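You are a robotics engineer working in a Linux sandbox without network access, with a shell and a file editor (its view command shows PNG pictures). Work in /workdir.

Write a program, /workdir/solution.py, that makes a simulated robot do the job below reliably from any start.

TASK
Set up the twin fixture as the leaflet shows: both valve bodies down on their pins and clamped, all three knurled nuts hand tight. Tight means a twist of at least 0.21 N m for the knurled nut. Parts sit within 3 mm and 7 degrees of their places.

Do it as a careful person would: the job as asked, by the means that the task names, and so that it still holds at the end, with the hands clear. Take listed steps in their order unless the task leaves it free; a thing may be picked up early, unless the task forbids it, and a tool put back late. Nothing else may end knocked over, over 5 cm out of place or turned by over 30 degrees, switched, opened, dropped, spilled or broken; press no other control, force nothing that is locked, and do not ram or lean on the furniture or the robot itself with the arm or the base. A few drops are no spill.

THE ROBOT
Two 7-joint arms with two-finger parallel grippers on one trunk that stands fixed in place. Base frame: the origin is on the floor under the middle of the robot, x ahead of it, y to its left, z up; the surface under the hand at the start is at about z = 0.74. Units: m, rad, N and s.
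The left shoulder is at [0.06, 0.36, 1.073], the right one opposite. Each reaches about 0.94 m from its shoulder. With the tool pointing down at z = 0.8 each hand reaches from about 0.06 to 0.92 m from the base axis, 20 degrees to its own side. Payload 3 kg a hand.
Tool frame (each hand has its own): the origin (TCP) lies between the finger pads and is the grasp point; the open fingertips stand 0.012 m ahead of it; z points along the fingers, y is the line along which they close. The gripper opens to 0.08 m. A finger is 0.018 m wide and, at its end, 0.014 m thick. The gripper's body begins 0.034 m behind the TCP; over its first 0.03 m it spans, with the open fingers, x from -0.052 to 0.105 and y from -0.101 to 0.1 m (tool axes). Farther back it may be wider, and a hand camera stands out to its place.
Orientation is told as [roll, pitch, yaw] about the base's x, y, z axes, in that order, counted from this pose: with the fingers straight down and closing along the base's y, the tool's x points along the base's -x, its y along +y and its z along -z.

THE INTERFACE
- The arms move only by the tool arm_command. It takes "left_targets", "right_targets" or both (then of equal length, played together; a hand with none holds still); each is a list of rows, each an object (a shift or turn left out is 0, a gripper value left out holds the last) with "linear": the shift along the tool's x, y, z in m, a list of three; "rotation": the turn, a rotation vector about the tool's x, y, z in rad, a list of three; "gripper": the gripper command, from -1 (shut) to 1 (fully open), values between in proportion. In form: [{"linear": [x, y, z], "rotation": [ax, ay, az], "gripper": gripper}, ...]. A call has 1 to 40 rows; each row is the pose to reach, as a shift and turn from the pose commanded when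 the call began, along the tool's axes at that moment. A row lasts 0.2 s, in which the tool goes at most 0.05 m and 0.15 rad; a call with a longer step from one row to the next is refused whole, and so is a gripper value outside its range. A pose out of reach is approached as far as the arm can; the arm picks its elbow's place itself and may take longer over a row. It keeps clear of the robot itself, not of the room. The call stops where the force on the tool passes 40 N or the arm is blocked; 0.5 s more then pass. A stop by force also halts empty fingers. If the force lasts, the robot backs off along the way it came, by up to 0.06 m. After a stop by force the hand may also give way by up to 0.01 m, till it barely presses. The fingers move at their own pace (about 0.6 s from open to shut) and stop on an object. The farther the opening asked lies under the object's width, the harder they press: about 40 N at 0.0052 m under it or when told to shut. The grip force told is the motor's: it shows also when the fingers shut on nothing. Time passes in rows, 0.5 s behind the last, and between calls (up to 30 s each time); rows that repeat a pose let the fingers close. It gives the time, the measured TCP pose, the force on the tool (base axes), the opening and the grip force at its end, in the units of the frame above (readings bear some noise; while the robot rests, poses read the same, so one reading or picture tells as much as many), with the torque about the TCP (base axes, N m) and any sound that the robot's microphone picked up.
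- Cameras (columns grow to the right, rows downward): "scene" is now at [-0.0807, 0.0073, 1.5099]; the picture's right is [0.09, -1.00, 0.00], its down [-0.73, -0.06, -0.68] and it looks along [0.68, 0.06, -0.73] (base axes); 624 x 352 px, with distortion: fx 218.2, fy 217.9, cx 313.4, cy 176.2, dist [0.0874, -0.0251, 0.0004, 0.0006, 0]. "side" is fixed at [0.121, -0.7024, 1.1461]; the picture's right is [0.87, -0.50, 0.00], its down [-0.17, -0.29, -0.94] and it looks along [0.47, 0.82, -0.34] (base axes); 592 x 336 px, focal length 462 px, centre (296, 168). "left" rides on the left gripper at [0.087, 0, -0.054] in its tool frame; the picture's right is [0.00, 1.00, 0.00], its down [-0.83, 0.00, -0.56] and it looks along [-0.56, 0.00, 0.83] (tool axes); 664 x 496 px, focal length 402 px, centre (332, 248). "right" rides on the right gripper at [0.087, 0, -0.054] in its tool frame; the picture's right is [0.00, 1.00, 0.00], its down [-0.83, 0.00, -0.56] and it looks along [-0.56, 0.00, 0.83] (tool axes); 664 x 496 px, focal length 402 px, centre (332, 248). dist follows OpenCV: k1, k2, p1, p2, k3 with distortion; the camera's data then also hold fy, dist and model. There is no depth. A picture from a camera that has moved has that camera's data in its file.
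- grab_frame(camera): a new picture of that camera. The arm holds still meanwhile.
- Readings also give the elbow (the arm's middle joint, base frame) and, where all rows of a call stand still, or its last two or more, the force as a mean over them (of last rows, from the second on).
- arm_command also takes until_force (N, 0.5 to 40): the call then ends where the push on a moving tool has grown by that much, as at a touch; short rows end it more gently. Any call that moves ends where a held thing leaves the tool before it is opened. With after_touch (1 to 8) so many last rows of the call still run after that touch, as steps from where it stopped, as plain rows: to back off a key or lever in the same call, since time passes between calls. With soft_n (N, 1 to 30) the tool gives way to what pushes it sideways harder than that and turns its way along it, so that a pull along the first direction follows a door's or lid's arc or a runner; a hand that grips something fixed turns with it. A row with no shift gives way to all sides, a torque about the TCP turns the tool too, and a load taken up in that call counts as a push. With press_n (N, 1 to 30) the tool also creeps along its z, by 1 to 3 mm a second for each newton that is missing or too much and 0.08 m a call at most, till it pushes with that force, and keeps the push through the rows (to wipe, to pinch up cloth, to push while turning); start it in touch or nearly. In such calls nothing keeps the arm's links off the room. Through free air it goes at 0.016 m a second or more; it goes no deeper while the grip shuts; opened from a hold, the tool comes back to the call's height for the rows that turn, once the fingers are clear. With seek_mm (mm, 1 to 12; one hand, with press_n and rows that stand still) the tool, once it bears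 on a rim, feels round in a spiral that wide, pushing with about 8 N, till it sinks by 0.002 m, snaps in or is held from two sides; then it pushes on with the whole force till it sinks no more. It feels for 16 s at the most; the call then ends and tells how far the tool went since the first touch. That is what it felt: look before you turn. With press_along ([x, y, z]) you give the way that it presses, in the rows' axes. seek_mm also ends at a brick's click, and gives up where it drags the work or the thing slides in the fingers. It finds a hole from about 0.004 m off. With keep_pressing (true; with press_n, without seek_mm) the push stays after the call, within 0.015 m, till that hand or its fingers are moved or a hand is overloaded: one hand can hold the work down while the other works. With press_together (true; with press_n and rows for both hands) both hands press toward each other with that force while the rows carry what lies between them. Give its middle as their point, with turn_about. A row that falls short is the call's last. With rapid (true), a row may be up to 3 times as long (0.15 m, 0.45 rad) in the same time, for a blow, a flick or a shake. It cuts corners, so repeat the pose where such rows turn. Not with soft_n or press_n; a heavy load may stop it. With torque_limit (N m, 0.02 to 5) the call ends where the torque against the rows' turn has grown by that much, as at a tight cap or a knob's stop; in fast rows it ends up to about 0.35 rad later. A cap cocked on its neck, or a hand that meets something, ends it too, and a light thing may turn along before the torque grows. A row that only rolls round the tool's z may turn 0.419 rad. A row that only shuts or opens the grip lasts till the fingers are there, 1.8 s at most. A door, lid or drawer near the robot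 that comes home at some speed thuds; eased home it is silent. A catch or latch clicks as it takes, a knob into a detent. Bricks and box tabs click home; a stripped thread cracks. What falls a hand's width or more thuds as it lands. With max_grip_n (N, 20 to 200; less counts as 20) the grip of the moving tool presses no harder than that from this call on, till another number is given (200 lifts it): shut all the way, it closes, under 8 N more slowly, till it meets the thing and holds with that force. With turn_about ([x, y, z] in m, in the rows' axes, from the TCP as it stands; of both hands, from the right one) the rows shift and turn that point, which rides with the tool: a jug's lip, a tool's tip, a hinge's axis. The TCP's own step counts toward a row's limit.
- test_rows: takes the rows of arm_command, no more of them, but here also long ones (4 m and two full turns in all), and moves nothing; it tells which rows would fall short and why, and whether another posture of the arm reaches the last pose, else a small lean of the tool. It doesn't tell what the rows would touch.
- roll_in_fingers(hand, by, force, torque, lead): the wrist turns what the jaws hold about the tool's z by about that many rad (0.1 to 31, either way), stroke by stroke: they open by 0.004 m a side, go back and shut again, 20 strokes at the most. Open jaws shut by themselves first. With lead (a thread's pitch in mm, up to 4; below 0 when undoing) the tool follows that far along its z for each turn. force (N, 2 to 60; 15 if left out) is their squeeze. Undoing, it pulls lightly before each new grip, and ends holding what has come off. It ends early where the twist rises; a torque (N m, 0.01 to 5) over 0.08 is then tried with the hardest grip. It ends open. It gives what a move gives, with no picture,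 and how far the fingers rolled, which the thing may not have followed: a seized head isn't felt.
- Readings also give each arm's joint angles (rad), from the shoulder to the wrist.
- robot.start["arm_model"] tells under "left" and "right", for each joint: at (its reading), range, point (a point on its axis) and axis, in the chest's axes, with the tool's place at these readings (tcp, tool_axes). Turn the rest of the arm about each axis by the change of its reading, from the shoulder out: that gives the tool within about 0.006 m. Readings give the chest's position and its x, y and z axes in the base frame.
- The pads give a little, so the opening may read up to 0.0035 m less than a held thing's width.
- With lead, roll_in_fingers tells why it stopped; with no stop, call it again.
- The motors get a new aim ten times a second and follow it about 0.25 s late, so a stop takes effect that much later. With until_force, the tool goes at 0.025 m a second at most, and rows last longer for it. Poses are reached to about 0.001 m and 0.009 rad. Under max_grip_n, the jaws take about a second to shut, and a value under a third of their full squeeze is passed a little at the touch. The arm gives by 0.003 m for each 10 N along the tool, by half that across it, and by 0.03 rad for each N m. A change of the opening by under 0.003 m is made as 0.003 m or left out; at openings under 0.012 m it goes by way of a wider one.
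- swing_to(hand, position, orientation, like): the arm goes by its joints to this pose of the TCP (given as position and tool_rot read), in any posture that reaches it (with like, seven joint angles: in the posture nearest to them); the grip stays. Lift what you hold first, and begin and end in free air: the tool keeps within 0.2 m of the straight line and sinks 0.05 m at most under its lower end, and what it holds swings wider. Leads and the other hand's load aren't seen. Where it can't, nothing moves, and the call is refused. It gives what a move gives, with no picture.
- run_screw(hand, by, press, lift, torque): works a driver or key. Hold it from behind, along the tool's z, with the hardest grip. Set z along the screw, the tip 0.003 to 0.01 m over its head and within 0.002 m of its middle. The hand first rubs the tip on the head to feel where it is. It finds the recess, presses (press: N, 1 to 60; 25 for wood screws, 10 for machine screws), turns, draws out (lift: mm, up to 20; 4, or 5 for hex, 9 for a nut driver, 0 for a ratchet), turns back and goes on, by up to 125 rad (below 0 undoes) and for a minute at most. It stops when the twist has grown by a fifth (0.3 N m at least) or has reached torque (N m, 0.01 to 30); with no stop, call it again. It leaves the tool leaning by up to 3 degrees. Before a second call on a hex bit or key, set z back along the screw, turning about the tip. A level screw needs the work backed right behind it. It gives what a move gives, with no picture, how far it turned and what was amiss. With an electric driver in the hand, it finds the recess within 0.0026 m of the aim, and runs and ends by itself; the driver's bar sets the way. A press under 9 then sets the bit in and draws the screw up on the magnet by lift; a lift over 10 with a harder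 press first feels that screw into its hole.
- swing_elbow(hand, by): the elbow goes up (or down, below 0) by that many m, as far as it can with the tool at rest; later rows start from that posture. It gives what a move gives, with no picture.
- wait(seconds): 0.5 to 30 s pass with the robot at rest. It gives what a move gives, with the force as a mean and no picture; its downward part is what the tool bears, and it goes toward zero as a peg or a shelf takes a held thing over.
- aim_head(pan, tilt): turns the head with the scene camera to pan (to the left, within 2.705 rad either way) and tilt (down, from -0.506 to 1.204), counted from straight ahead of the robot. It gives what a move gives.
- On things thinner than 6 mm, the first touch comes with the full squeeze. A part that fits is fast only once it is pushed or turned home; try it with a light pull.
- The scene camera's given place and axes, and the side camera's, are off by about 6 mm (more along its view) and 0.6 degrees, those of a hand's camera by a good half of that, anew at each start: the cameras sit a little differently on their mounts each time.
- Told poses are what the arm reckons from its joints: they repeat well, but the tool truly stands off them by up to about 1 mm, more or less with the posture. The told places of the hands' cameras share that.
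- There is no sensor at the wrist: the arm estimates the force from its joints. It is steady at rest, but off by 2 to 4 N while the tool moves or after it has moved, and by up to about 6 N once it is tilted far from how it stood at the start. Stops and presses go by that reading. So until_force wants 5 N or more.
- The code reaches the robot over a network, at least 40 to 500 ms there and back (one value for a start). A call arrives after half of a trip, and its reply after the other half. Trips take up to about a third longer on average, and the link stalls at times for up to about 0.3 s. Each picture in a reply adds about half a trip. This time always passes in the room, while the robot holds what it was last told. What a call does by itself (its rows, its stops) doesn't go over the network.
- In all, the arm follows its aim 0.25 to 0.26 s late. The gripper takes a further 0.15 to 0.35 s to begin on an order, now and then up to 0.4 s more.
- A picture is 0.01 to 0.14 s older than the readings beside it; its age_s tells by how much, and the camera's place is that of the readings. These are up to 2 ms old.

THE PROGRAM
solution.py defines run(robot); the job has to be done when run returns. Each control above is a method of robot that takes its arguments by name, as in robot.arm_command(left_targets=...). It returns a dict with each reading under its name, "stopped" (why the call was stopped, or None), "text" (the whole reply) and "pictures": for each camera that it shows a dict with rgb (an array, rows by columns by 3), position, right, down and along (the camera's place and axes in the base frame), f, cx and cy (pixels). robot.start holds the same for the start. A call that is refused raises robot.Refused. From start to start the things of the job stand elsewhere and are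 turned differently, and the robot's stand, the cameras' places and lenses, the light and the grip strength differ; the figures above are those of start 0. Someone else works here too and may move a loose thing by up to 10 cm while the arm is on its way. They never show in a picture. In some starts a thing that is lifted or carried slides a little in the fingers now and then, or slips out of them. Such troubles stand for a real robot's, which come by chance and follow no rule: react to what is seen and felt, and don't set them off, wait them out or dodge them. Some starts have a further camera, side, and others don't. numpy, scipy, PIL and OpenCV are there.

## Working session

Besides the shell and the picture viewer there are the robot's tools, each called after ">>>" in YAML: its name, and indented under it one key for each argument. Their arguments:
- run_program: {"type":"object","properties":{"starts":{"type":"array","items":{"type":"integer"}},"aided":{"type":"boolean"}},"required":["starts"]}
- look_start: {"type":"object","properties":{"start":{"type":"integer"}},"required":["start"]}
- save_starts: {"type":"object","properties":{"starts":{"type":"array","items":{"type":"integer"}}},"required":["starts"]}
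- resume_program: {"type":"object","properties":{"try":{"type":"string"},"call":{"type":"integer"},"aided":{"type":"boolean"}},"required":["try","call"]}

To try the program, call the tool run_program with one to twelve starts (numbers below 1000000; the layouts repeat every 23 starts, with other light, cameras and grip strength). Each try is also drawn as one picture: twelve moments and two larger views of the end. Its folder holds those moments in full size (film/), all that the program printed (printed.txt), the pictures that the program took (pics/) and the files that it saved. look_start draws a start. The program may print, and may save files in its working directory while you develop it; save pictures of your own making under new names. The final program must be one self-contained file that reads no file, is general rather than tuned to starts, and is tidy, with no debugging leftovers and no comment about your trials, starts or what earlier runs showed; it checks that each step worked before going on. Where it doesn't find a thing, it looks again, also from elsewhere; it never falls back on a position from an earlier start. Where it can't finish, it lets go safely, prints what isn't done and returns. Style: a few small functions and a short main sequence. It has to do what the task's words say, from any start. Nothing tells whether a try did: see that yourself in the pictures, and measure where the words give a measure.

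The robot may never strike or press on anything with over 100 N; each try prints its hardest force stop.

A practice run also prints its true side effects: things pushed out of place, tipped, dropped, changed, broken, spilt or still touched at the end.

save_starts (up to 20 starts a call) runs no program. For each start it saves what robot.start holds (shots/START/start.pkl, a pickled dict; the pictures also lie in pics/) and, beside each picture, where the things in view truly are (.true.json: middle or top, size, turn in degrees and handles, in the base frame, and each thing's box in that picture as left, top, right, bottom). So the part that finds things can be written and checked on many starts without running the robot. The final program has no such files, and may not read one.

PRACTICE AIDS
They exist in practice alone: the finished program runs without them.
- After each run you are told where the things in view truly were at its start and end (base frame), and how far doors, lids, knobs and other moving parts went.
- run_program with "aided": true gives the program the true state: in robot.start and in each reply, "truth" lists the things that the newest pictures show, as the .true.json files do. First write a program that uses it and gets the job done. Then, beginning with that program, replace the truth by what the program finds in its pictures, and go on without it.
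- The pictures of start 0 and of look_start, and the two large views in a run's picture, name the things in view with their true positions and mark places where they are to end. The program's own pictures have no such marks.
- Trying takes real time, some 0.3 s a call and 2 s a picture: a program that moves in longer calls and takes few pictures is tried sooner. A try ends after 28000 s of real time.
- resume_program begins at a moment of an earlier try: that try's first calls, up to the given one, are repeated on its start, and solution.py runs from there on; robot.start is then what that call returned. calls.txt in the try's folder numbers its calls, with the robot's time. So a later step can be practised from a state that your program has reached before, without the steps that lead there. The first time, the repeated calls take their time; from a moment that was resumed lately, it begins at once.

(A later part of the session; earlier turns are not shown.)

```bash
cd /workdir; wc -l src/*; cat src/a_core.py src/b_vision.py
```

```text
  226 src/a_core.py
  313 src/b_vision.py
  116 src/c_bench.py
  182 src/d_arm.py
  156 src/e_plan.py
  296 src/f_job.py
 1289 total
"""Sets up the twin fixture in the leaflet's order: pins, valve bodies, heel posts, clamps, washers, nuts.

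Parts are found by fitting their outlines in the hand cameras, which are first calibrated on the fixture's
holes. Poses are 4 x 4 matrices in the base frame; a part's own origin is the middle of its foot.
"""
from collections import namedtuple
from dataclasses import dataclass
from functools import cache, cached_property
from itertools import combinations, cycle, product

import cv2
import numpy as np
from scipy.ndimage import map_coordinates
from scipy.optimize import least_squares
from scipy.spatial.transform import Rotation

MM = 0.001
QUARTER = np.pi / 2
inv, norm = np.linalg.inv, np.linalg.norm


class Failed(Exception):
    """A step did not work out."""


# ---------------------------------------------------------------- poses

def shift(x=0.0, y=0.0, z=0.0):
    pose = np.eye(4)
    pose[:3, 3] = x, y, z
    return pose


def turn(x=0.0, y=0.0, z=0.0):
    pose = np.eye(4)
    pose[:3, :3] = cv2.Rodrigues(np.array([x, y, z], float))[0]
    return pose


def twist(six):
    return shift(*six[:3]) @ turn(*six[3:6])


def apply(pose, points):
    return points @ pose[:3, :3].T + pose[:3, 3]


def rotvec(pose):
    return Rotation.from_matrix(pose[:3, :3]).as_rotvec()


def about(point, motion):
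    return shift(*point) @ motion @ shift(*-np.asarray(point))


def raised(pose, height):
    return shift(z=height) @ pose


def heading(vector):
    return np.arctan2(vector[..., 1], vector[..., 0])


def apart(pose, other):
    """How far two poses are apart; a turn counts by what it does about 0.1 m from its axis."""
    return norm((pose - other) * [0.07, 0.07, 0.07, 1], axis=(-2, -1))


def wrap(angle):
    return (angle + np.pi) % (2 * np.pi) - np.pi


def spins(count):
    return np.array([turn(z=2 * np.pi * i / count) for i in range(count)])


SAME, DOWN = np.eye(4), turn(y=np.pi)


def tool_pose(point, yaw, pitch=0.0):
    """The tool at a point; a positive pitch raises its camera."""
    return shift(*point) @ turn(z=yaw) @ turn(y=pitch) @ DOWN


# ---------------------------------------------------------------- the things (sizes in mm)

def ring(diameter, z, x=0, y=0):
    angles = np.linspace(0, 2 * np.pi, 32, endpoint=False)
    return MM * np.c_[x + diameter / 2 * np.cos(angles), y + diameter / 2 * np.sin(angles), np.full(32, z)]


def lathe(*profile, y=0):
    return np.vstack([ring(*step, y=y) for step in profile])


def prism(width, *profile):
    return MM * np.array([[x, y, z] for x, z in profile for y in (-width / 2, width / 2)])


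def block(length, width, low, high):
    return prism(width, *product((-length / 2, length / 2), (low, high)))


def lattice(*axes):
    return MM * np.array(list(product(*axes)))


def bores(low, high, *holes):
    return [(ring(d, z, x, y), way) for d, x, y in holes for z, way in ((high, 1), (low, -1))]


FLIPPED, ON_END, ON_SIDE = turn(x=np.pi), turn(y=-QUARTER), turn(x=QUARTER)


@dataclass(eq=False)
class Kind:
    name: str
    solids: list                # convex pieces
    marks: list = ()            # flat outlines, each with the way it faces (+1 up, -1 down)
    grips: list = ()            # best first: the axis to close along, the width, the spot's x and z, its depth in the jaws
    entry: float = 0            # how far above its seat it first meets the fixture
    colour: str = ''
    hue: float = 0              # how far its edges show in hue rather than in brightness
    shiny: bool = False         # its sides mirror the bench, so only its marks show
    tumbles: tuple = ()         # the other ways it can lie than upright
    symmetry: int = 0           # like turns about its axis; 0 if round
    reversible: bool = False    # both ends are alike

    def __post_init__(self):
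        self.points = np.vstack(self.solids)
        self.cloud = lattice(*np.linspace(self.points.min(0), self.points.max(0), 6).T / MM)
        self.height = self.points[:, 2].max()
        self.middle = np.array([0, 0, self.height / 2])


X, Y, Z = turn(z=QUARTER), SAME, turn(x=QUARTER)
PIN = Kind('locating pin',
           [lathe((5.6, 0), (7.9, 2.3), (7.9, 12)), lathe((17, 12), (17.9, 12.5), (17.9, 21.5), (17, 22)),
            lathe((7.9, 22), (7.9, 31.7), (5.6, 34))],
           grips=[(Y, 7.9, 0, 30, 7), (Y, 7.9, 0, 32, 7), (Y, 17.9, 0, 21, 8.5), (Y, 7.9, 0, 32, 9), (Z, 34, 4, 17, 6)],
           entry=12, colour='yellow', hue=0.75, tumbles=(ON_END,), reversible=True)
POST = Kind('heel post',
            [lathe((6.4, 0), (7.8, 1), (7.8, 12)), lathe((15.7, 12), (15.7, 41.8)), lathe((6, 42), (6, 47), (4, 49))],
            grips=[(Y, 15.7, 0, 32, 7), (Y, 15.7, 0, 32, 10), (Y, 15.7, 0, 31, 11.5), (Y, 15.7, 0, 20, 7), (Z, 49, 4, 24.5, 6)],
            entry=12, colour='red', tumbles=(ON_END,))
BODY = Kind('valve body', [block(70, 50, 0, 20)],
            [(block(69.8, 49.8, 19.9, 19.9), 1)] + bores(0, 20, (8.6, -22, 0), (8.6, 22, 0), (12, 0, -12), (12, 0, 12)),
            grips=[(Y, 50, 0, 11, 7), (X, 70, 0, 11, 7), (Y, 50, 15, 11, 7)], entry=12, shiny=True, symmetry=2)
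STRAP = Kind('strap clamp', [prism(25.6, (-35, 0), (-35, 12), (19, 12), (35, 5.2), (35, 0))],
             bores(0, 12, (9.4, 7, 0), (7, -23, 0)),
             grips=[(Y, 25.6, 0, 7, 7), (Y, 25.6, 0, 8, 10), (Y, 25.6, -24, 8, 8), (Y, 25.6, 20, 8, 8),
                    (X, 70, 0, 4, 9.5), (X, 70, 0, 4, 13), (Z, 12, -8, 6, 5)],
             entry=26, colour='blue', hue=0.5, tumbles=(FLIPPED, ON_SIDE, inv(ON_SIDE)), symmetry=1)
BRIDGE = Kind('bridge clamp', [block(47.7, 25.7, 5.2, 17), block(28.5, 25.7, 0, 5.2)], bores(0, 17, (9.4, 0, 0)),
              grips=[(Y, 25.7, 0, 11, 7.5), (Y, 25.7, 0, 11, 11), (Y, 25.7, 14, 11, 8), (X, 47.7, 0, 11, 7.5), (Z, 17, 0, 8.5, 5)],
              entry=31, colour='yellow', hue=0.5, tumbles=(FLIPPED, ON_SIDE, ON_END), symmetry=2)
WASHER = Kind('washer', [lathe((22.8, 0.4), (22.8, 4.6))], bores(0.6, 4.4, (9, 0, 0)),
              grips=[(Y, 22.8, 0, 2.5, 8), (Y, 22.8, 0, 2.5, 10.3), (Y, 22.8, 4, 2.5, 10.3)], entry=9, reversible=True)
NUT = Kind('knurled nut', [lathe((18, 0), (18, 8)), lathe((29.6, 8.5), (29.6, 18.5))], bores(1, 17.8, (7.8, 0, 0)),
           grips=[(Y, 29.6, 0, 13.5, 4.5), (Y, 29.6, 0, 13.5, 8), (Y, 29.6, 0, 13.5, 11), (Z, 18.5, 0, 9.2, 7)],
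           entry=2, colour='dark', tumbles=(FLIPPED, ON_END))
KINDS = (PIN, BODY, POST, BRIDGE, STRAP, WASHER, NUT)

# The fixture's origin is the middle of its top; its y runs along the studs.
HOLES = [(8.3, 0, y) for y in (-134, -72, -28, 28, 72, 134)]
SCREWS = [(12.8, x, y) for x in (-40, 40) for y in (-148, 148)]
STUDS = (-104, 0, 104)
PLATE = Kind('fixture', [block(112, 324, -20, 0)] + [lathe((9, 0), (9, 56), y=y) for y in STUDS],
             [(ring(d, 0, x, y), 1) for d, x, y in HOLES + SCREWS], shiny=True)

# The white strips behind the open fingers' pads, on the side that the camera sees, in the tool's frame turned ACROSS.
BACKING = Kind('fingertips', [block(18, 108, -9, 9)],
               [(apply(shift(-1.5 * MM, y * MM), block(15.6, 4.6, 9.2, 9.2)), 1) for y in (-51.6, 51.6)], shiny=True)
ACROSS = turn(y=QUARTER)

# The leaflet's steps: each part with its seat on the fixture (y, z and turn).
STEPS = ([(PIN, y, -12, 0) for y in (-72, -28, 28, 72)] + [(BODY, y, 10, QUARTER) for y in (-50.6, 50.6)]
         + [(POST, y, -12, 0) for y in (-134, 134)]
         + [(BRIDGE, 0, 25, QUARTER), (STRAP, -111, 30, QUARTER), (STRAP, 111, 30, -QUARTER)]
         + [(WASHER, y, 42, 0) for y in STUDS] + [(NUT, y, 47, 0) for y in STUDS])

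# A washer is let go on its stud and a nut is set on the stud's tip, so far above their seats.
LET_GO = {WASHER: 5 * MM, NUT: 7.8 * MM}

# The leaflet leans back from the front edge of its foot; the washers wait on a board's pegs.
LEAFLET = [apply(shift(x * MM), block(10, 432, 0, min(8 + 1.75 * x, 265))) for x in range(2, 200, 10)]
PEGS = (-60, 0, 60)
BOARD = [block(62, 196, 0, 12)] + [lathe((20, 0), (20, 20.5), y=y) for y in PEGS]


@dataclass(eq=False)
class Part:
    kind: Kind
    pose: np.ndarray
    score: float = 1.0

    @property
    def middle(self):
        return apply(self.pose, self.kind.middle)

    @property
    def solids(self):
        return [apply(self.pose, solid) for solid in self.kind.solids]

    @property
    def foot(self):
        return np.r_[self.middle[:2], apply(self.pose, self.kind.points)[:, 2].min()]

    def distance(self, other):
        return norm(self.middle - other.middle)

    def lean(self, other):
        """The angle between the two poses, as far as it shows."""
        axes = (self.pose[:3, :3] * other.pose[:3, :3]).sum(0)
        upward = abs(axes[2]) if self.kind.reversible else axes[2]
        forward = (1, axes[0], abs(axes[0]))[self.kind.symmetry]
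        return np.arccos(np.clip(min(upward, forward), -1, 1))

    def matches(self, other, distance=4 * MM, angle=0.3):
        return self.kind is other.kind and self.distance(other) < distance and self.lean(other) < angle


def resting(kind, attitude, point):
    """The pose of a part that lies on a level top with its middle over the point."""
    pose = attitude @ shift(*-kind.middle)
    return shift(point[0], point[1], point[2] - apply(pose, kind.points)[:, 2].min()) @ pose


# ---------------------------------------------------------------- pictures

CAMERA = np.array([[0, -0.8268, -0.5625, 0.0867], [1, 0, 0, 0], [0, -0.5625, 0.8268, -0.0538], [0, 0, 0, 1]])
ON_BENCH = (0.02, 0.02, 0, 0, 0, 0.3)


def disc(size):
    return cv2.getStructuringElement(cv2.MORPH_ELLIPSE, (size, size))


def hull(pixels):
    return cv2.convexHull(pixels.astype(np.float32))


def paint(image, pixels, value=1):
    cv2.fillConvexPoly(image, np.round(hull(pixels) * 16).astype(np.int32), value, shift=4)


def pad_boxes(width):
    """The two fingertips at an opening, in the tool's frame."""
    return [apply(shift(y=side * (width / 2 + 7 * MM)), block(18, 14, -6, 12)) for side in (-1, 1)]


@dataclass
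class Calibration:
    mount: np.ndarray           # how the camera sits off its told place on the hand
    base: np.ndarray            # how the arm's reckoning is off the other arm's
    bench_colour: np.ndarray = None


class View:
    """A picture of a hand's camera, taken with the fingers this wide apart."""

    def __init__(self, picture, width, calibration):
        axes = np.array([picture['right'], picture['down'], picture['along']]).T
        self.told = shift(*picture['position']) @ turn(*Rotation.from_matrix(axes).as_rotvec())
        self.rgb = cv2.GaussianBlur(np.asarray(picture['rgb'], np.float32), (0, 0), 0.7)
        self.f, self.centre = picture['f'], np.array([picture['cx'], picture['cy']]) - 0.5
        self.size = np.array(self.rgb.shape[1::-1])
        self.width = width
        self.correct(calibration)

    def correct(self, calibration):
        self.tool, self.camera = calibration.base @ self.told @ inv(CAMERA), calibration.base @ self.told @ calibration.mount
        self.to_camera, self.eye, self.calibration = inv(self.camera), self.camera[:3, 3], calibration

    def project(self, points):
        local = apply(self.to_camera, np.atleast_2d(points))
        return self.centre + self.f * local[:, :2] / np.maximum(local[:, 2:], 0.01)

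    def on_level(self, pixels, z):
        """Where the rays through these pixels meet the height z."""
        pixels = np.atleast_2d(pixels)
        rays = np.c_[(pixels - self.centre) / self.f, np.ones(len(pixels))] @ self.camera[:3, :3].T
        return self.eye + rays * (z - self.eye[2]) / np.minimum(rays[:, 2:], -0.01)

    def shows(self, pixels, margin=3):
        return ((pixels > margin) & (pixels < self.size - 1 - margin)).all(axis=1)

    def cover(self, solids):
        """The mask of the pixels that these convex solids take up."""
        mask = np.zeros(self.rgb.shape[:2], np.uint8)
        for solid in solids:
            paint(mask, self.project(solid))
        return mask

    @cached_property
    def free(self):
        """The mask of the pixels that the fingers leave free."""
        pads = pad_boxes(self.width)
        roots = [np.vstack([pad[::2], pad + [0, np.sign(pad[0, 1]) * 14 * MM, -30 * MM]]) for pad in pads]
        return 1 - cv2.dilate(self.cover([apply(self.tool, solid) for solid in pads + roots]), disc(13))

    def sees(self, points):
        pixels = self.project(points)
        return self.shows(pixels, 0).all() and self.free[tuple(pixels.astype(int).T[::-1])].all()

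    @cached_property
    def masks(self):
        """The pixels sorted by their colour against the bench's own green."""
        image = cv2.GaussianBlur(self.rgb, (0, 0), 0.8) / self.calibration.bench_colour + 0.02
        red, light, blue = image[..., 0] / image[..., 1], image[..., 1], image[..., 2] / image[..., 1]
        masks = {'red': (red > 2.0) & (blue > 0.7), 'yellow': (blue < 0.84) & (red > 1.08), 'blue': blue > 1.38}
        plain = ~(masks['red'] | masks['yellow'] | masks['blue'])
        masks['dark'] = plain & ((blue > 1.055) & (light < 1.3) | (light < 0.36))
        masks['bench'] = plain & (red < 1.12) & (abs(blue - 1) < 0.08) & (light > 0.3)
        return {name: cv2.morphologyEx(mask.astype(np.uint8), cv2.MORPH_CLOSE, disc(3)) & self.free for name, mask in masks.items()}


def outline(view, kind, pose):
    """Points along the edges that a part shows, with the edges' normals in the picture."""
    eye = apply(inv(pose), view.eye)
    solids = [] if kind.shiny else kind.solids
    shapes = [apply(pose, s) for s in solids + [m for m, way in kind.marks if way * (eye[2] - m[0, 2]) > 0.015]]
    flat = [view.project(shape) for shape in shapes]
    points, normals = [np.empty((0, 3))], [np.empty((0, 2))]
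    for index, (shape, pixels) in enumerate(zip(shapes, flat)):
        loop = cv2.convexHull(pixels.astype(np.float32), returnPoints=False).ravel()
        loop = np.r_[loop, loop[0]]
        steps = np.diff(pixels[loop], axis=0)
        lengths = np.r_[0, np.cumsum(norm(steps, axis=1))]
        at = np.linspace(0, lengths[-1], int(np.clip(lengths[-1] / 2, 12, 150)), endpoint=False)
        along = steps[np.searchsorted(lengths, at, 'right').clip(1, len(steps)) - 1]
        spots = np.c_[tuple(np.interp(at, lengths, shape[loop, axis]) for axis in range(3))]
        others = [hull(flat[i]) for i in range(len(solids)) if i != index and index < len(solids)]
        free = [all(cv2.pointPolygonTest(h, tuple(p), True) < -0.7 for h in others) for p in view.project(spots)]
        points.append(spots[free])
        normals.append((along[:, ::-1] * [1, -1] / (norm(along, axis=1, keepdims=True) + 1e-9))[free])
    return np.vstack(points), np.vstack(normals)


def hidden(view, points, boxes):
    """Which points lie behind any of the boxes, which are square to the tool."""
    to_tool = inv(view.tool)
    eye, rays = apply(to_tool, view.eye), (points - view.eye) @ to_tool[:3, :3].T + 1e-12
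    behind = np.zeros(len(points), bool)
    for box in boxes:
        near, far = np.sort([(box.min(0) - 0.4 * MM - eye) / rays, (box.max(0) + 0.4 * MM - eye) / rays], axis=0)
        behind |= (near.max(1) < far.min(1)) & (near.max(1) < 1)
    return behind


def edges(view, kind, pose, reach):
    """For each outline point in sight: the point, its normal, the nearest strong edge, and whether there is one."""
    points, normals = outline(view, kind, pose)
    pixels = view.project(points)
    seen = view.shows(pixels) & ((kind is BACKING) | ~hidden(view, points, pad_boxes(view.width)))
    points, normals, pixels = points[seen], normals[seen], pixels[seen]
    offsets = np.arange(-reach - 0.5, reach + 0.6, 0.25)
    probes = pixels[:, None] + offsets[:, None] * normals[:, None]
    colours = np.stack([map_coordinates(view.rgb[..., c], probes.T[::-1], order=1, mode='nearest').T for c in range(3)], -1)
    light = colours.sum(2, keepdims=True) + 30
    shades = np.dstack([(1 - kind.hue) * colours / np.sqrt(light.mean(1, keepdims=True)), 27 * kind.hue * colours / light])
    slope = norm(shades[:, 4:] - shades[:, :-4], axis=2)
    offsets = offsets[2:-2]
    best = (slope * np.exp(-0.5 * (offsets / reach) ** 2)).argmax(1)
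    peak = slope[np.arange(len(best)), best]
    weights = np.maximum(slope - 0.7 * peak[:, None], 0) * (abs(offsets - offsets[best, None]) <= 1.5)
    found = (weights * offsets).sum(1) / (weights.sum(1) + 1e-9)
    return points, normals, pixels + found[:, None] * normals, (peak > 0.3) & (abs(found) < reach - 0.3)


def fit(views, kind, pose, slack=ON_BENCH, axes=SAME, reaches=(5, 3, 2)):
    """Moves a pose till its outline lies on the pictures' edges; gives it and the share of the outline that does.

    slack is how far it may be off along and about the given axes.
    """
    frame = shift(*apply(pose, kind.middle)) @ turn(*rotvec(axes))
    slack, moved = np.array(slack, float), np.zeros(6)
    posed = lambda six: frame @ twist(six) @ inv(frame) @ pose
    for reach in reaches:
        found = [(view, *edges(view, kind, posed(moved), reach)) for view in views]
        to_part, sharp = inv(posed(moved)), np.concatenate([entry[4] for entry in found])
        if sharp.sum() < 12:
            return pose, 0.0

        def misses(six):
            motion = posed(six) @ to_part
            return np.concatenate([((v.project(apply(motion, p)) - q) * n).sum(1) for v, p, n, q, _ in found])[sharp]

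        miss = misses(moved)
        slopes = np.array([(misses(moved + 1e-5 * unit) - miss) / 1e-5 * s for unit, s in zip(np.eye(6), slack)]).T
        step, so_far = np.zeros(6), moved / np.maximum(slack, 1e-12)
        for scale in np.geomspace(reach / 2, 0.5, 6):
            weighted = slopes.T * 0.2 / (1 + ((miss + slopes @ step) / scale) ** 2)
            step = -np.linalg.solve(weighted @ slopes + np.eye(6), weighted @ miss + so_far)
        moved = moved + step * slack
    return posed(moved), float((abs(misses(moved)) < 0.8).sum() / len(sharp))


def spots(view, contrasts=(0.66,)):
    """The middles of the small, round, dark spots in a picture: holes and screw heads."""
    grey, found = view.rgb.mean(2) + 1, []
    against = grey / cv2.morphologyEx(grey, cv2.MORPH_CLOSE, disc(31))
    for contrast in contrasts:
        for contour in cv2.findContours((against < contrast).astype(np.uint8), cv2.RETR_LIST, cv2.CHAIN_APPROX_NONE)[0]:
            if len(contour) >= 8:
                middle, (short, long), _ = cv2.fitEllipse(contour)
                oval = cv2.contourArea(contour) > 0.68 * short * long and 2.5 < short and long < min(45, 3 * short)
                if oval and all(norm(np.subtract(middle, other)) > 1.5 for other in found):
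                    found.append(middle)
    return np.reshape(found, (-1, 2))


def find_plate(view, z):
    """The fixture's pose at about this height that explains most dark spots in a picture, and about how many."""
    pattern, marks, best = MM * np.array([(x, y, 0) for _, x, y in HOLES + SCREWS]), spots(view), (None, 0)
    for holes in (view.on_level(marks, z + off * MM) for off in range(-12, 13, 4)):
        for (a, b), (c, d) in product(combinations(holes[np.argsort(holes[:, 1])], 2), combinations(pattern[:len(HOLES)], 2)):
            if abs(norm(b - a) - (d - c)[1]) < 2 * MM:
                pose = shift(*(a + b) / 2) @ turn(z=heading(b - a) - QUARTER) @ shift(*-(c + d) / 2)
                misses = norm(apply(pose, pattern)[:, None] - holes, axis=2).min(1)
                best = max(best, (pose, np.exp(-(misses / (4 * MM)) ** 2).sum()), key=lambda entry: entry[1])
    return best


def landmarks(view, kind, pose, slack, reaches):
    """If a thing shows near this pose: the view, and points on the thing's edges with their normals and pixels."""
    pose, score = fit([view], kind, pose, np.repeat(slack, 3), reaches=reaches)
    points, normals, pixels, sharp = edges(view, kind, pose, 2)
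    return [(view, apply(inv(pose), points[sharp]), normals[sharp], pixels[sharp])] if score > 0.45 else []


def solve_mount(views, plate):
    """The camera mount and the fixture's pose that agree best with these pictures of its holes and of the fingertips."""
    def fixture(x):
        return plate @ twist([*x[6:9], 0, 0, x[9]])

    def misses(x):
        for view in views:
            view.correct(Calibration(twist(x[:6]), SAME))
        seen = [(fixture(x), *entry) for entry in holes] + [(entry[0].tool @ ACROSS, *entry) for entry in tips]
        return np.concatenate([((view.project(apply(pose, p)) - q) * n).sum(1) for pose, view, p, n, q in seen] + [x[:6] * 100])

    x = np.zeros(10)
    for anchors in ([], views[::3], views[::3]):
        tips = sum((landmarks(view, BACKING, view.tool @ ACROSS, (2 * MM, 0), (8, 4, 2)) for view in anchors), [])
        found = [(view, *find_plate(view, plate[2, 3])) for view in views]
        holes = sum((landmarks(view, PLATE, pose, (5 * MM, 0.02), (5, 3, 2)) for view, pose, count in found
                     if count > 4 and apart(pose, plate) < 0.04), [])
        if len(holes) < 3:
            raise Failed('the fixture shows in too few pictures to calibrate on')
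        x = least_squares(misses, x, loss='soft_l1', f_scale=0.5, x_scale=MM).x
        error = np.median(abs(misses(x)))
    if error > 0.8:
        raise Failed('the camera could not be calibrated')
    return twist(x[:6]), fixture(x)


def bench_colour(views, fixture):
    points = apply(fixture, lattice(range(-220, 120, 20), range(-500, 500, 20), [-20]))
    points = points[abs(apply(inv(fixture), points)[:, :2] / [0.09, 0.2]).max(1) > 1]
    return np.median([view.rgb[tuple(view.project(point)[0, ::-1].astype(int))]
                      for view in views for point in points if view.sees(point)], axis=0)


# ---------------------------------------------------------------- finding parts

def blob_guesses(view, kind, contour, z, bears):
    """For each way a part can lie, the pose whose shape is most like a blob of its colour."""
    x, y, width, height = cv2.boundingRect(contour)
    corner = np.array([x - width // 2, y - height // 2])
    blob = cv2.fillPoly(np.zeros((2 * height, 2 * width), np.uint8), [contour - corner], 1)
    middle = np.argwhere(blob).mean(0)[::-1] + corner

    def likeness(pose):
        shape = np.zeros_like(blob)
        for solid in kind.solids:
            paint(shape, view.project(apply(pose, solid)) - corner)
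        return (shape & blob).sum() / (shape | blob).sum()

    for rest in (SAME, *kind.tumbles):
        level = apply(resting(kind, rest, (0, 0, z)), kind.middle)[2]
        point = np.r_[view.on_level(middle, level)[0, :2], z]
        if bears(point) and likeness(resting(kind, rest, point)) > 0.15:
            turns = 1 if kind.symmetry == 0 and abs(rest[2, 2]) > 0.9 else 24
            pose = max((resting(kind, spin @ rest, point) for spin in spins(turns)), key=likeness)
            if likeness(pose) > 0.5:
                yield pose
                if turns > 1 and not kind.reversible:
                    yield about(point, turn(z=np.pi)) @ pose


def guesses(view, kind, marks, ground, z, bears):
    """Rough poses on a top at height z, from coloured blobs and from holes."""
    if kind.colour:
        for contour in cv2.findContours(view.masks[kind.colour] & ground, cv2.RETR_EXTERNAL, cv2.CHAIN_APPROX_SIMPLE)[0]:
            if 60 < cv2.contourArea(contour) < 40000:
                yield from blob_guesses(view, kind, contour, z, bears)
    holes = view.on_level(marks, z + kind.height - MM) * [1, 1, 0] + [0, 0, z]
    holes = holes[bears(holes)]
    if kind in (WASHER, NUT):
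        yield from (shift(*hole) for hole in holes)
    if kind is BODY:
        for (a, b), (spacing, yaw) in product(combinations(holes, 2), ((44 * MM, 0), (24 * MM, QUARTER))):
            if abs(norm(b - a) - spacing) < 2 * MM and (norm(holes - (a + b) / 2, axis=1) < 24 * MM).sum() >= 3:
                yield shift(*(a + b) / 2) @ turn(z=heading(b - a) + yaw)


def colour_match(view, part):
    """How well a part's shape agrees with the patch of its colour, from 0 to 1."""
    if not part.kind.colour:
        return 1.0
    shape = view.cover(part.solids) & view.free
    patch = view.masks[part.kind.colour] & cv2.dilate(shape, np.ones((2 * int(np.sqrt(shape.sum()) / 6) + 1,) * 2))
    return min(1.0, (shape & patch).sum() / max((shape | patch).sum(), 1) / (0.6 if part.kind is NUT else 0.85))


def sighting(view, kind, pose):
    """Fits a guess to a picture and scores it; a part is upright unless it clearly isn't."""
    if not view.sees(apply(pose, kind.middle)) or colour_match(view, Part(kind, pose)) < 0.3:
        return Part(kind, pose, 0.0)
    part = Part(kind, *fit([view], kind, pose, reaches=(5, 3, 2) if kind.colour else (2.5, 2)))
    part.score *= colour_match(view, part) * (1.0 if pose[2, 2] > 0.9 else 0.9)
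    return part


def vote(views, seen):
    """The parts that the pictures agree on, best first; each explains away other sightings of its pixels."""
    def support(part):
        scores = [max((other.score for other in found if part.matches(other)), default=0) for found in seen]
        return sum(scores) / sum(score > 0 or view.sees(apply(part.pose, part.kind.points)) for view, score in zip(views, scores))

    parts = []
    while any(seen):
        best = max((part for found in seen for part in found), key=lambda part: support(part) + 0.01 * part.score)
        parts.append(Part(best.kind, best.pose, support(best)))
        shapes = [hull(view.project(np.vstack(best.solids))) for view in views]
        seen = [[part for part in found if cv2.pointPolygonTest(shape, tuple(view.project(part.middle)[0]), True) < -3]
                for view, shape, found in zip(views, shapes, seen)]
    return [part for part in parts if part.score > 0.25]
```

```bash
cd /workdir; cat src/c_bench.py src/d_arm.py
```

```text
# ---------------------------------------------------------------- the bench

CELL, CORNER, CELLS = 2 * MM, np.array([0.1, -0.9]), (540, 940)
RACK, PEG, STEM = 18 * MM, 20.5 * MM, 12 * MM       # the heights of the pins' rack, the washers' pegs and a pin's foot
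LEVELS = np.array([0, 12 * MM, RACK, PEG])          # of the tops that a part can lie on, above the bench
WORK_AREA = apply(shift(x=0.055), block(600, 1320, -20, -20))
LEAFLET_PATCH = lattice((0, 36), (-212, 212), [0]), lattice((-12, 36), (-232, 232), [0]), range(-30, 31)
BOARD_PATCH = block(50, 184, 0, 0), block(74, 208, 0, 0), range(-90, 90, 2)
Maps = namedtuple('Maps', 'tight roomy wide brink')     # things' heights with three margins; the bench's edge zone


def cells(points):
    index = np.clip(np.round((points[..., :2] - CORNER) / CELL).astype(int), 0, np.array(CELLS) - 1)
    return index[..., 0], index[..., 1]


def relief(solids):
    """A map of the solids' heights."""
    heights = np.zeros(CELLS, np.float32)
    for solid in sorted(solids, key=lambda solid: solid[:, 2].max()):
        paint(heights, ((solid[:, :2] - CORNER) / CELL)[:, ::-1], solid[:, 2].max())
    return heights


def chart(views, z):
    """A map of where something else than the bare bench shows, from 0 to 1."""
    grid = np.c_[CORNER + CELL * np.indices(CELLS).reshape(2, -1).T, np.full(np.prod(CELLS), z)]
    seen, bare = np.zeros((2, *CELLS), np.float32)
    for view in views:
        pixels = view.project(grid).astype(np.float32).reshape(*CELLS, 2)
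        seen += cv2.remap(view.free, pixels, None, cv2.INTER_NEAREST)
        bare += cv2.remap(view.masks['bench'], pixels, None, cv2.INTER_NEAREST)
    return np.clip(1.5 - 3 * bare / np.maximum(seen, 1), 0, 1)


class Bench:
    """What stands where: the fixture, the leaflet, the parts, and the heights of all else."""

    def __init__(self, fixture, views, placed):
        self.fixture, self.z = fixture, fixture[2, 3] - 20 * MM
        self.area = relief([apply(fixture, WORK_AREA)]) > 0
        self.loose, self.placed = [], placed
        plate = relief(Part(PLATE, fixture).solids[:1])
        covered, covered_higher = (chart(views, self.z + up * MM) * (plate == 0) for up in (0, 9))
        leaflets = self.find_shape(covered, *LEAFLET_PATCH)
        if not leaflets:
            raise Failed('the leaflet is not in sight')
        boards = self.find_shape(covered_higher, *BOARD_PATCH)
        self.leaflet = [apply(pose, solid) for pose in leaflets for solid in LEAFLET]
        known = np.maximum(plate, relief(self.leaflet + [apply(pose, solid) for pose in boards for solid in BOARD]))
        unknown = np.uint8((covered > 0.5) & (known == 0))
        rack = cv2.dilate(cv2.erode(unknown, disc(39)), disc(33))
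        self.ground = np.maximum(known, self.z + RACK * np.float32(rack))
        self.notice(views)
        pegs = [Part(WASHER, pose @ shift(0, y * MM, PEG), 0.3) for pose in boards for y in PEGS]
        if self.lacks(WASHER):
            self.loose += [peg for peg in pegs if not any(peg.matches(part, 15 * MM) for part in self.loose)]
        explained = cv2.dilate(np.maximum(known, relief(self.solids())), disc(9)) > 0
        clutter = cv2.morphologyEx(unknown * ~explained, cv2.MORPH_OPEN, disc(11))
        self.ground = np.maximum(self.ground, cv2.dilate(clutter, disc(3)) * np.float32(self.z + RACK))

    def find_shape(self, covered, shape, surround, yaws):
        """The pose of the patch that is most like a shape with bare bench round it, if there is one."""
        reach = int(norm(surround, axis=1).max() / CELL) + 1
        best = (0.0, None)
        for yaw in np.radians(yaws):
            inner, outer = np.zeros((2, 2 * reach + 1, 2 * reach + 1), np.float32)
            for mask, corners in ((inner, shape), (outer, surround)):
                paint(mask, apply(turn(z=yaw), corners)[:, 1::-1] / CELL + reach)
            rim = outer * (1 - inner)
            likeness = cv2.filter2D(covered, -1, inner / inner.sum() - rim / rim.sum()) * self.area
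            point = CORNER + CELL * np.array(np.unravel_index(likeness.argmax(), CELLS))
            best = max(best, (likeness.max(), shift(*point, self.z) @ turn(z=yaw)), key=lambda entry: entry[0])
        return [best[1]] if best[0] > 0.45 else []

    def solids(self, without=None):
        return [solid for part in [Part(PLATE, self.fixture)] + self.loose + self.placed if part is not without for solid in part.solids]

    def heights(self, without=None):
        heights = np.maximum(self.ground, relief(self.solids(without)))
        brink = cv2.dilate(np.uint8(~self.area), np.ones((71, 71)))
        return Maps(*(cv2.dilate(heights, margin) for margin in (disc(3), disc(7), np.ones((41, 41)))), brink)

    def bears(self, points):
        """Whether a part can lie at these points."""
        return self.area[cells(points)] & (abs(self.ground[cells(points)] - points[..., 2]) < 1.5 * MM)

    def lacks(self, kind):
        return sum(part.kind is kind for part in self.loose + self.placed) < sum(step[0] is kind for step in STEPS)

    def of(self, kind):
        return [part for part in self.loose if part.kind is kind]

    def forget(self, *parts):
        self.loose = [part for part in self.loose if not any(part.matches(other, 15 * MM, np.inf) for other in parts)]

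    def sightings(self, view, expected=()):
        """The loose parts that one picture may show."""
        ground = view.free & (1 - view.cover(self.leaflet + [solid for part in self.placed for solid in part.solids]))
        marks = spots(view, (0.5, 0.65, 0.8))
        marks = marks[map_coordinates(ground, marks.T[::-1], order=0) > 0]
        tried = [sighting(view, kind, pose) for kind, z in product(KINDS, self.z + LEVELS)
                 for pose in guesses(view, kind, marks, ground, z, self.bears)]
        sunk = [Part(kind, pose) for kind, z in product((PIN, POST), self.z + LEVELS[2:] - STEM)
                for pose in guesses(view, kind, marks, ground, z, lambda foot: self.bears(foot + [0, 0, STEM])) if pose[2, 2] > 0.9]
        tried += [sighting(view, part.kind, part.pose) for part in (*sunk, *expected)]
        return [part for part in tried if part.score > 0.45]

    def notice(self, views):
        """Adds the loose parts in these pictures that aren't known yet."""
        for part in vote(views, [self.sightings(view) for view in views]):
            new = all(other.distance(part) > 15 * MM for other in self.of(part.kind))
            if new and (part.score > 0.65 or self.lacks(part.kind)):
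                self.loose.append(part)


# ---------------------------------------------------------------- the arms

OPEN = 80 * MM
FINGER = np.vstack([lattice((-9, 0, 9), ys, [z]) for ys, z in (((0, 7, 14), 12), ([17], -6), ([20], -18), ([27], -34))])
HAND = np.vstack([lattice(np.linspace(-16, 16, 4), np.linspace(-102, 102, 15), [-34]),
                  lattice((-27, 27), np.linspace(-102, 102, 15), (-45, -70, -95)),
                  lattice((-52, -40), (-30, -15, 0, 15, 30), (-41, -61, -81)),
                  lattice((45, 65, 85), (-45, -30, -15, 0, 15, 30, 45), [-44]),
                  lattice([106], (-45, -30, -15, 0, 15, 30, 45), (-66, -85)),
                  ring(176, -110)[::2], ring(176, -135)[::2]])
UPPER_ARM, FOREARM, WRIST, WRIST_OFFSET, WRIST_RADIUS = 0.327, 0.393, 0.207, 0.088, 0.075
ASIDES = (SAME, shift(-0.16), shift(-0.08), shift(-0.02, 0.07), shift(-0.02, -0.07))      # of a way's corners
READINGS = ('position', 'tool_rot', 'width', 'wrist_torque')


def yaw_of(poses):
    return heading(poses[..., 1]) - QUARTER


def gaps(poses, points, heights):
    """For each pose, the least height of its points above the map."""
    world = points @ poses[..., :3, :3].swapaxes(-1, -2) + poses[..., None, :3, 3]
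    return (world[..., 2] - heights[cells(world)]).min(-1)


class Hand:
    """An arm with its gripper and camera."""

    def __init__(self, robot, name):
        self.robot, self.name, self.side = robot, name, 1 if name == 'left' else -1
        self.shoulder = robot.start['chest position'] + np.array([0.06, 0.36 * self.side, 0])
        self.home = tool_pose((0.35, 0.58 * self.side, 1.08), 0)
        self.calibration, self.shunned = Calibration(SAME, SAME), []
        self.note(robot.start)

    def note(self, reply):
        """Takes in a reply's readings; gives the reason if the call was stopped."""
        position, angles, self.width, self.torque = (reply[f'{self.name}_{key}'] for key in READINGS)
        attitude = turn(*Rotation.from_euler('xyz', angles).as_rotvec())
        self.pose = self.reading = self.calibration.base @ shift(*position) @ attitude @ DOWN
        return reply['stopped']

    def look(self):
        view = View(self.robot.grab_frame(camera=self.name)['pictures'][self.name], self.width, self.calibration)
        self.pose = view.tool
        return view

    def calibrate(self, mount, base, views, fixture):
        self.calibration, self.pose = Calibration(mount, base), base @ inv(self.calibration.base) @ self.pose
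        for view in views:
            view.correct(self.calibration)
        self.calibration.bench_colour = bench_colour(views, fixture)

    def holds(self, width):
        return -3.5 * MM < self.width - width < 1.5 * MM

    # What the arm can do

    def bearing(self, poses):
        """The yaw at which the wrist's roll is in the middle of its range."""
        return heading(poses[..., :3, 3] - self.shoulder) - self.side * np.pi / 4

    def wrist(self, poses):
        """The places of the last joint and of the forearm's end."""
        along = poses[..., :3, 2]
        joint = poses[..., :3, 3] - WRIST * along
        across = np.cross(along, np.cross(self.shoulder - joint, along))
        return joint, joint + WRIST_OFFSET * across / norm(across, axis=-1, keepdims=True)

    def stretch(self, poses):
        return norm(self.wrist(poses)[1] - self.shoulder, axis=-1)

    def strain(self, poses):
        """How awkward the poses are for this arm; infinite where it can't take them."""
        stretch, lean = self.stretch(poses), np.arccos(np.clip(-poses[..., 2, 2], -1, 1))
        roll = abs(wrap(yaw_of(poses) - self.bearing(poses)))
        able = (stretch > 0.22) & (stretch < 0.715) & (lean < 1.15) & (roll < 2.6)
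        able &= (abs(poses[..., 2, 1]) < 0.15) & (self.side * poses[..., 1, 3] > -0.28)
        for pose in self.shunned:
            able &= apart(poses, pose) > 0.025
        cost = 3 * lean * (1 + lean) + ((roll + 0.5 * lean) / 2.2) ** 4 + 2500 * np.maximum(stretch - 0.68, 0) ** 2
        return np.where(able, cost + 6 * self.bent_back(poses), np.inf)

    def bent_back(self, poses):
        """Whether the wrist has to bend outward from the forearm to about its limit."""
        line = self.wrist(poses)[1] - self.shoulder
        length = norm(line, axis=-1)
        forearm = np.arccos(np.minimum((FOREARM ** 2 + length ** 2 - UPPER_ARM ** 2) / (2 * FOREARM * length), 1))
        return np.arccos((line * poses[..., :3, 2]).sum(-1) / length) < forearm - 0.33

    def room(self, poses, openings, finger_map, maps):
        """How far the fingers, and the rest of the hand, are above what lies under them."""
        finger = FINGER + np.multiply.outer(openings, [0, 0.5, 0])[..., None, :]
        wrist = np.stack(self.wrist(poses), -2)
        wrist = (wrist[..., 2] - WRIST_RADIUS - maps.wide[cells(wrist)]).min(-1)
        return (gaps(poses, np.concatenate([finger, finger * [1, -1, 1]], -2), finger_map),
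                np.minimum(gaps(poses, HAND, maps.roomy), wrist))

    def reaches(self, *corners):
        rows = self.rows(self.sweep([self.pose, *corners], 0.2, 0.6))
        return 'fall short' not in self.robot.test_rows(**rows)['text']

    # Moves

    def sweep(self, corners, step, angle=0.13):
        """The poses along straight lines between the corners, with the wrist's roll kept in its range."""
        def state(pose):
            yaw = self.bearing(pose) + wrap(yaw_of(pose) - self.bearing(pose))
            return np.r_[pose[:3, 3], yaw, rotvec(turn(z=-yaw) @ pose @ DOWN)]

        poses = []
        for start, end in zip(map(state, corners), map(state, corners[1:])):
            way = end - start
            count = int(max(norm(way[:3]) / step, (abs(way[3]) + norm(way[4:])) / angle)) + 1
            poses += [shift(*s[:3]) @ turn(z=s[3]) @ turn(*s[4:]) @ DOWN for s in np.linspace(start, end, count + 1)[1:]]
        return poses

    def rows(self, poses, opening=None):
        grip = {} if opening is None else {'gripper': float(np.clip(2 * opening / OPEN - 1, -1, 1))}
        rows, turned = [], np.zeros(3)
        for step in inv(self.pose) @ np.array(poses):
            short = rotvec(step)
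            turned = min(short, short * (1 - 2 * np.pi / max(norm(short), 1e-9)), key=lambda way: norm(way - turned))
            rows.append({'linear': step[:3, 3].tolist(), 'rotation': turned.tolist(), **grip})
        return {f'{self.name}_targets': rows}

    def play(self, poses, opening=None, **options):
        """Plays a row for each pose; gives the reason if the arm was stopped."""
        for first in range(0, len(poses), 40):
            some = poses[first:first + 40]
            stopped = self.note(self.robot.arm_command(**self.rows(some, opening), **options))
            if stopped or apart(self.reading, some[-1]) > 10 * MM:
                return stopped or 'the arm fell short'
            if apart(self.reading, some[-1]) < 2.5 * MM:
                self.pose = some[-1]
        return None

    def move(self, *corners, opening=None, step=0.045):
        """Goes through free air."""
        stopped = self.play(self.sweep([self.pose, *corners], step), opening)
        if stopped:
            raise Failed(stopped)

    def feel(self, *corners, step=2 * MM, force=8):
        """Goes slowly; tells whether it stopped at a touch."""
        return bool(self.play(self.sweep([self.pose, *corners], step), until_force=force))

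    def grip(self, opening):
        self.play([self.pose], opening, max_grip_n=40)

    def route(self, corners, maps, load, opening):
        """The cost and the poses of a way that climbs over things in ramps; a load is kept low and over bare bench."""
        poses = np.array([corners[0], *self.sweep(corners, 14 * MM, 0.064)])
        gap, under = np.min(self.room(poses, opening, maps.roomy, maps), 0), cells(poses[:, :3, 3])
        if load is None:
            lift, toll = np.maximum(20 * MM - gap, 0), 0
        else:
            lift = 12 * MM - np.minimum(gap, gaps(poses, load, maps.roomy))
            toll = 2 * (maps.roomy[under] - maps.roomy.min()) + 0.03 * maps.brink[under] + 0.5 * (poses[:, 2, 3] + lift - maps.roomy.min())
        way = np.r_[0, np.cumsum(norm(np.diff(poses[:, :2, 3], axis=0), axis=1))]
        poses[:, 2, 3] = (poses[:, 2, 3] + lift - np.maximum(abs(way - way[:, None]) - 15 * MM, 0)).max(1)
        return (0.02 + toll + (self.stretch(poses) > 0.715)) @ np.gradient(way) + 0.1 * poses[:, 2, 3].max(), poses

    def travel(self, end, maps, load=None, opening=None):
        """Goes up, over and down to a pose, round things where that pays; a load is carried gently."""
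        ways = ([self.pose, first @ self.pose, last @ end, end] for first, last in product(ASIDES[:2 if load is None else None], repeat=2))
        routes = (self.route(corners, maps, load, max(self.width, opening or 0)) for corners in ways)
        poses = min(routes, key=lambda route: route[0])[1]
        if load is None:
            self.move(*poses[::2], poses[-1], end, opening=opening)
        else:
            self.move(*poses, end, step=21 * MM)

    def lookout(self, point, distance, pitch, yaw):
        """The pose from which the camera looks at a point, or as near to that as the arm reaches."""
        pose = tool_pose(point, yaw * self.side, pitch) @ shift(*-apply(CAMERA, np.array([0, 0, distance])))
        inward = (self.shoulder - point) * [1, 1, 0]
        while self.stretch(pose) > 0.69:
            pose = shift(*5 * MM * inward / norm(inward)) @ pose
        return pose
```

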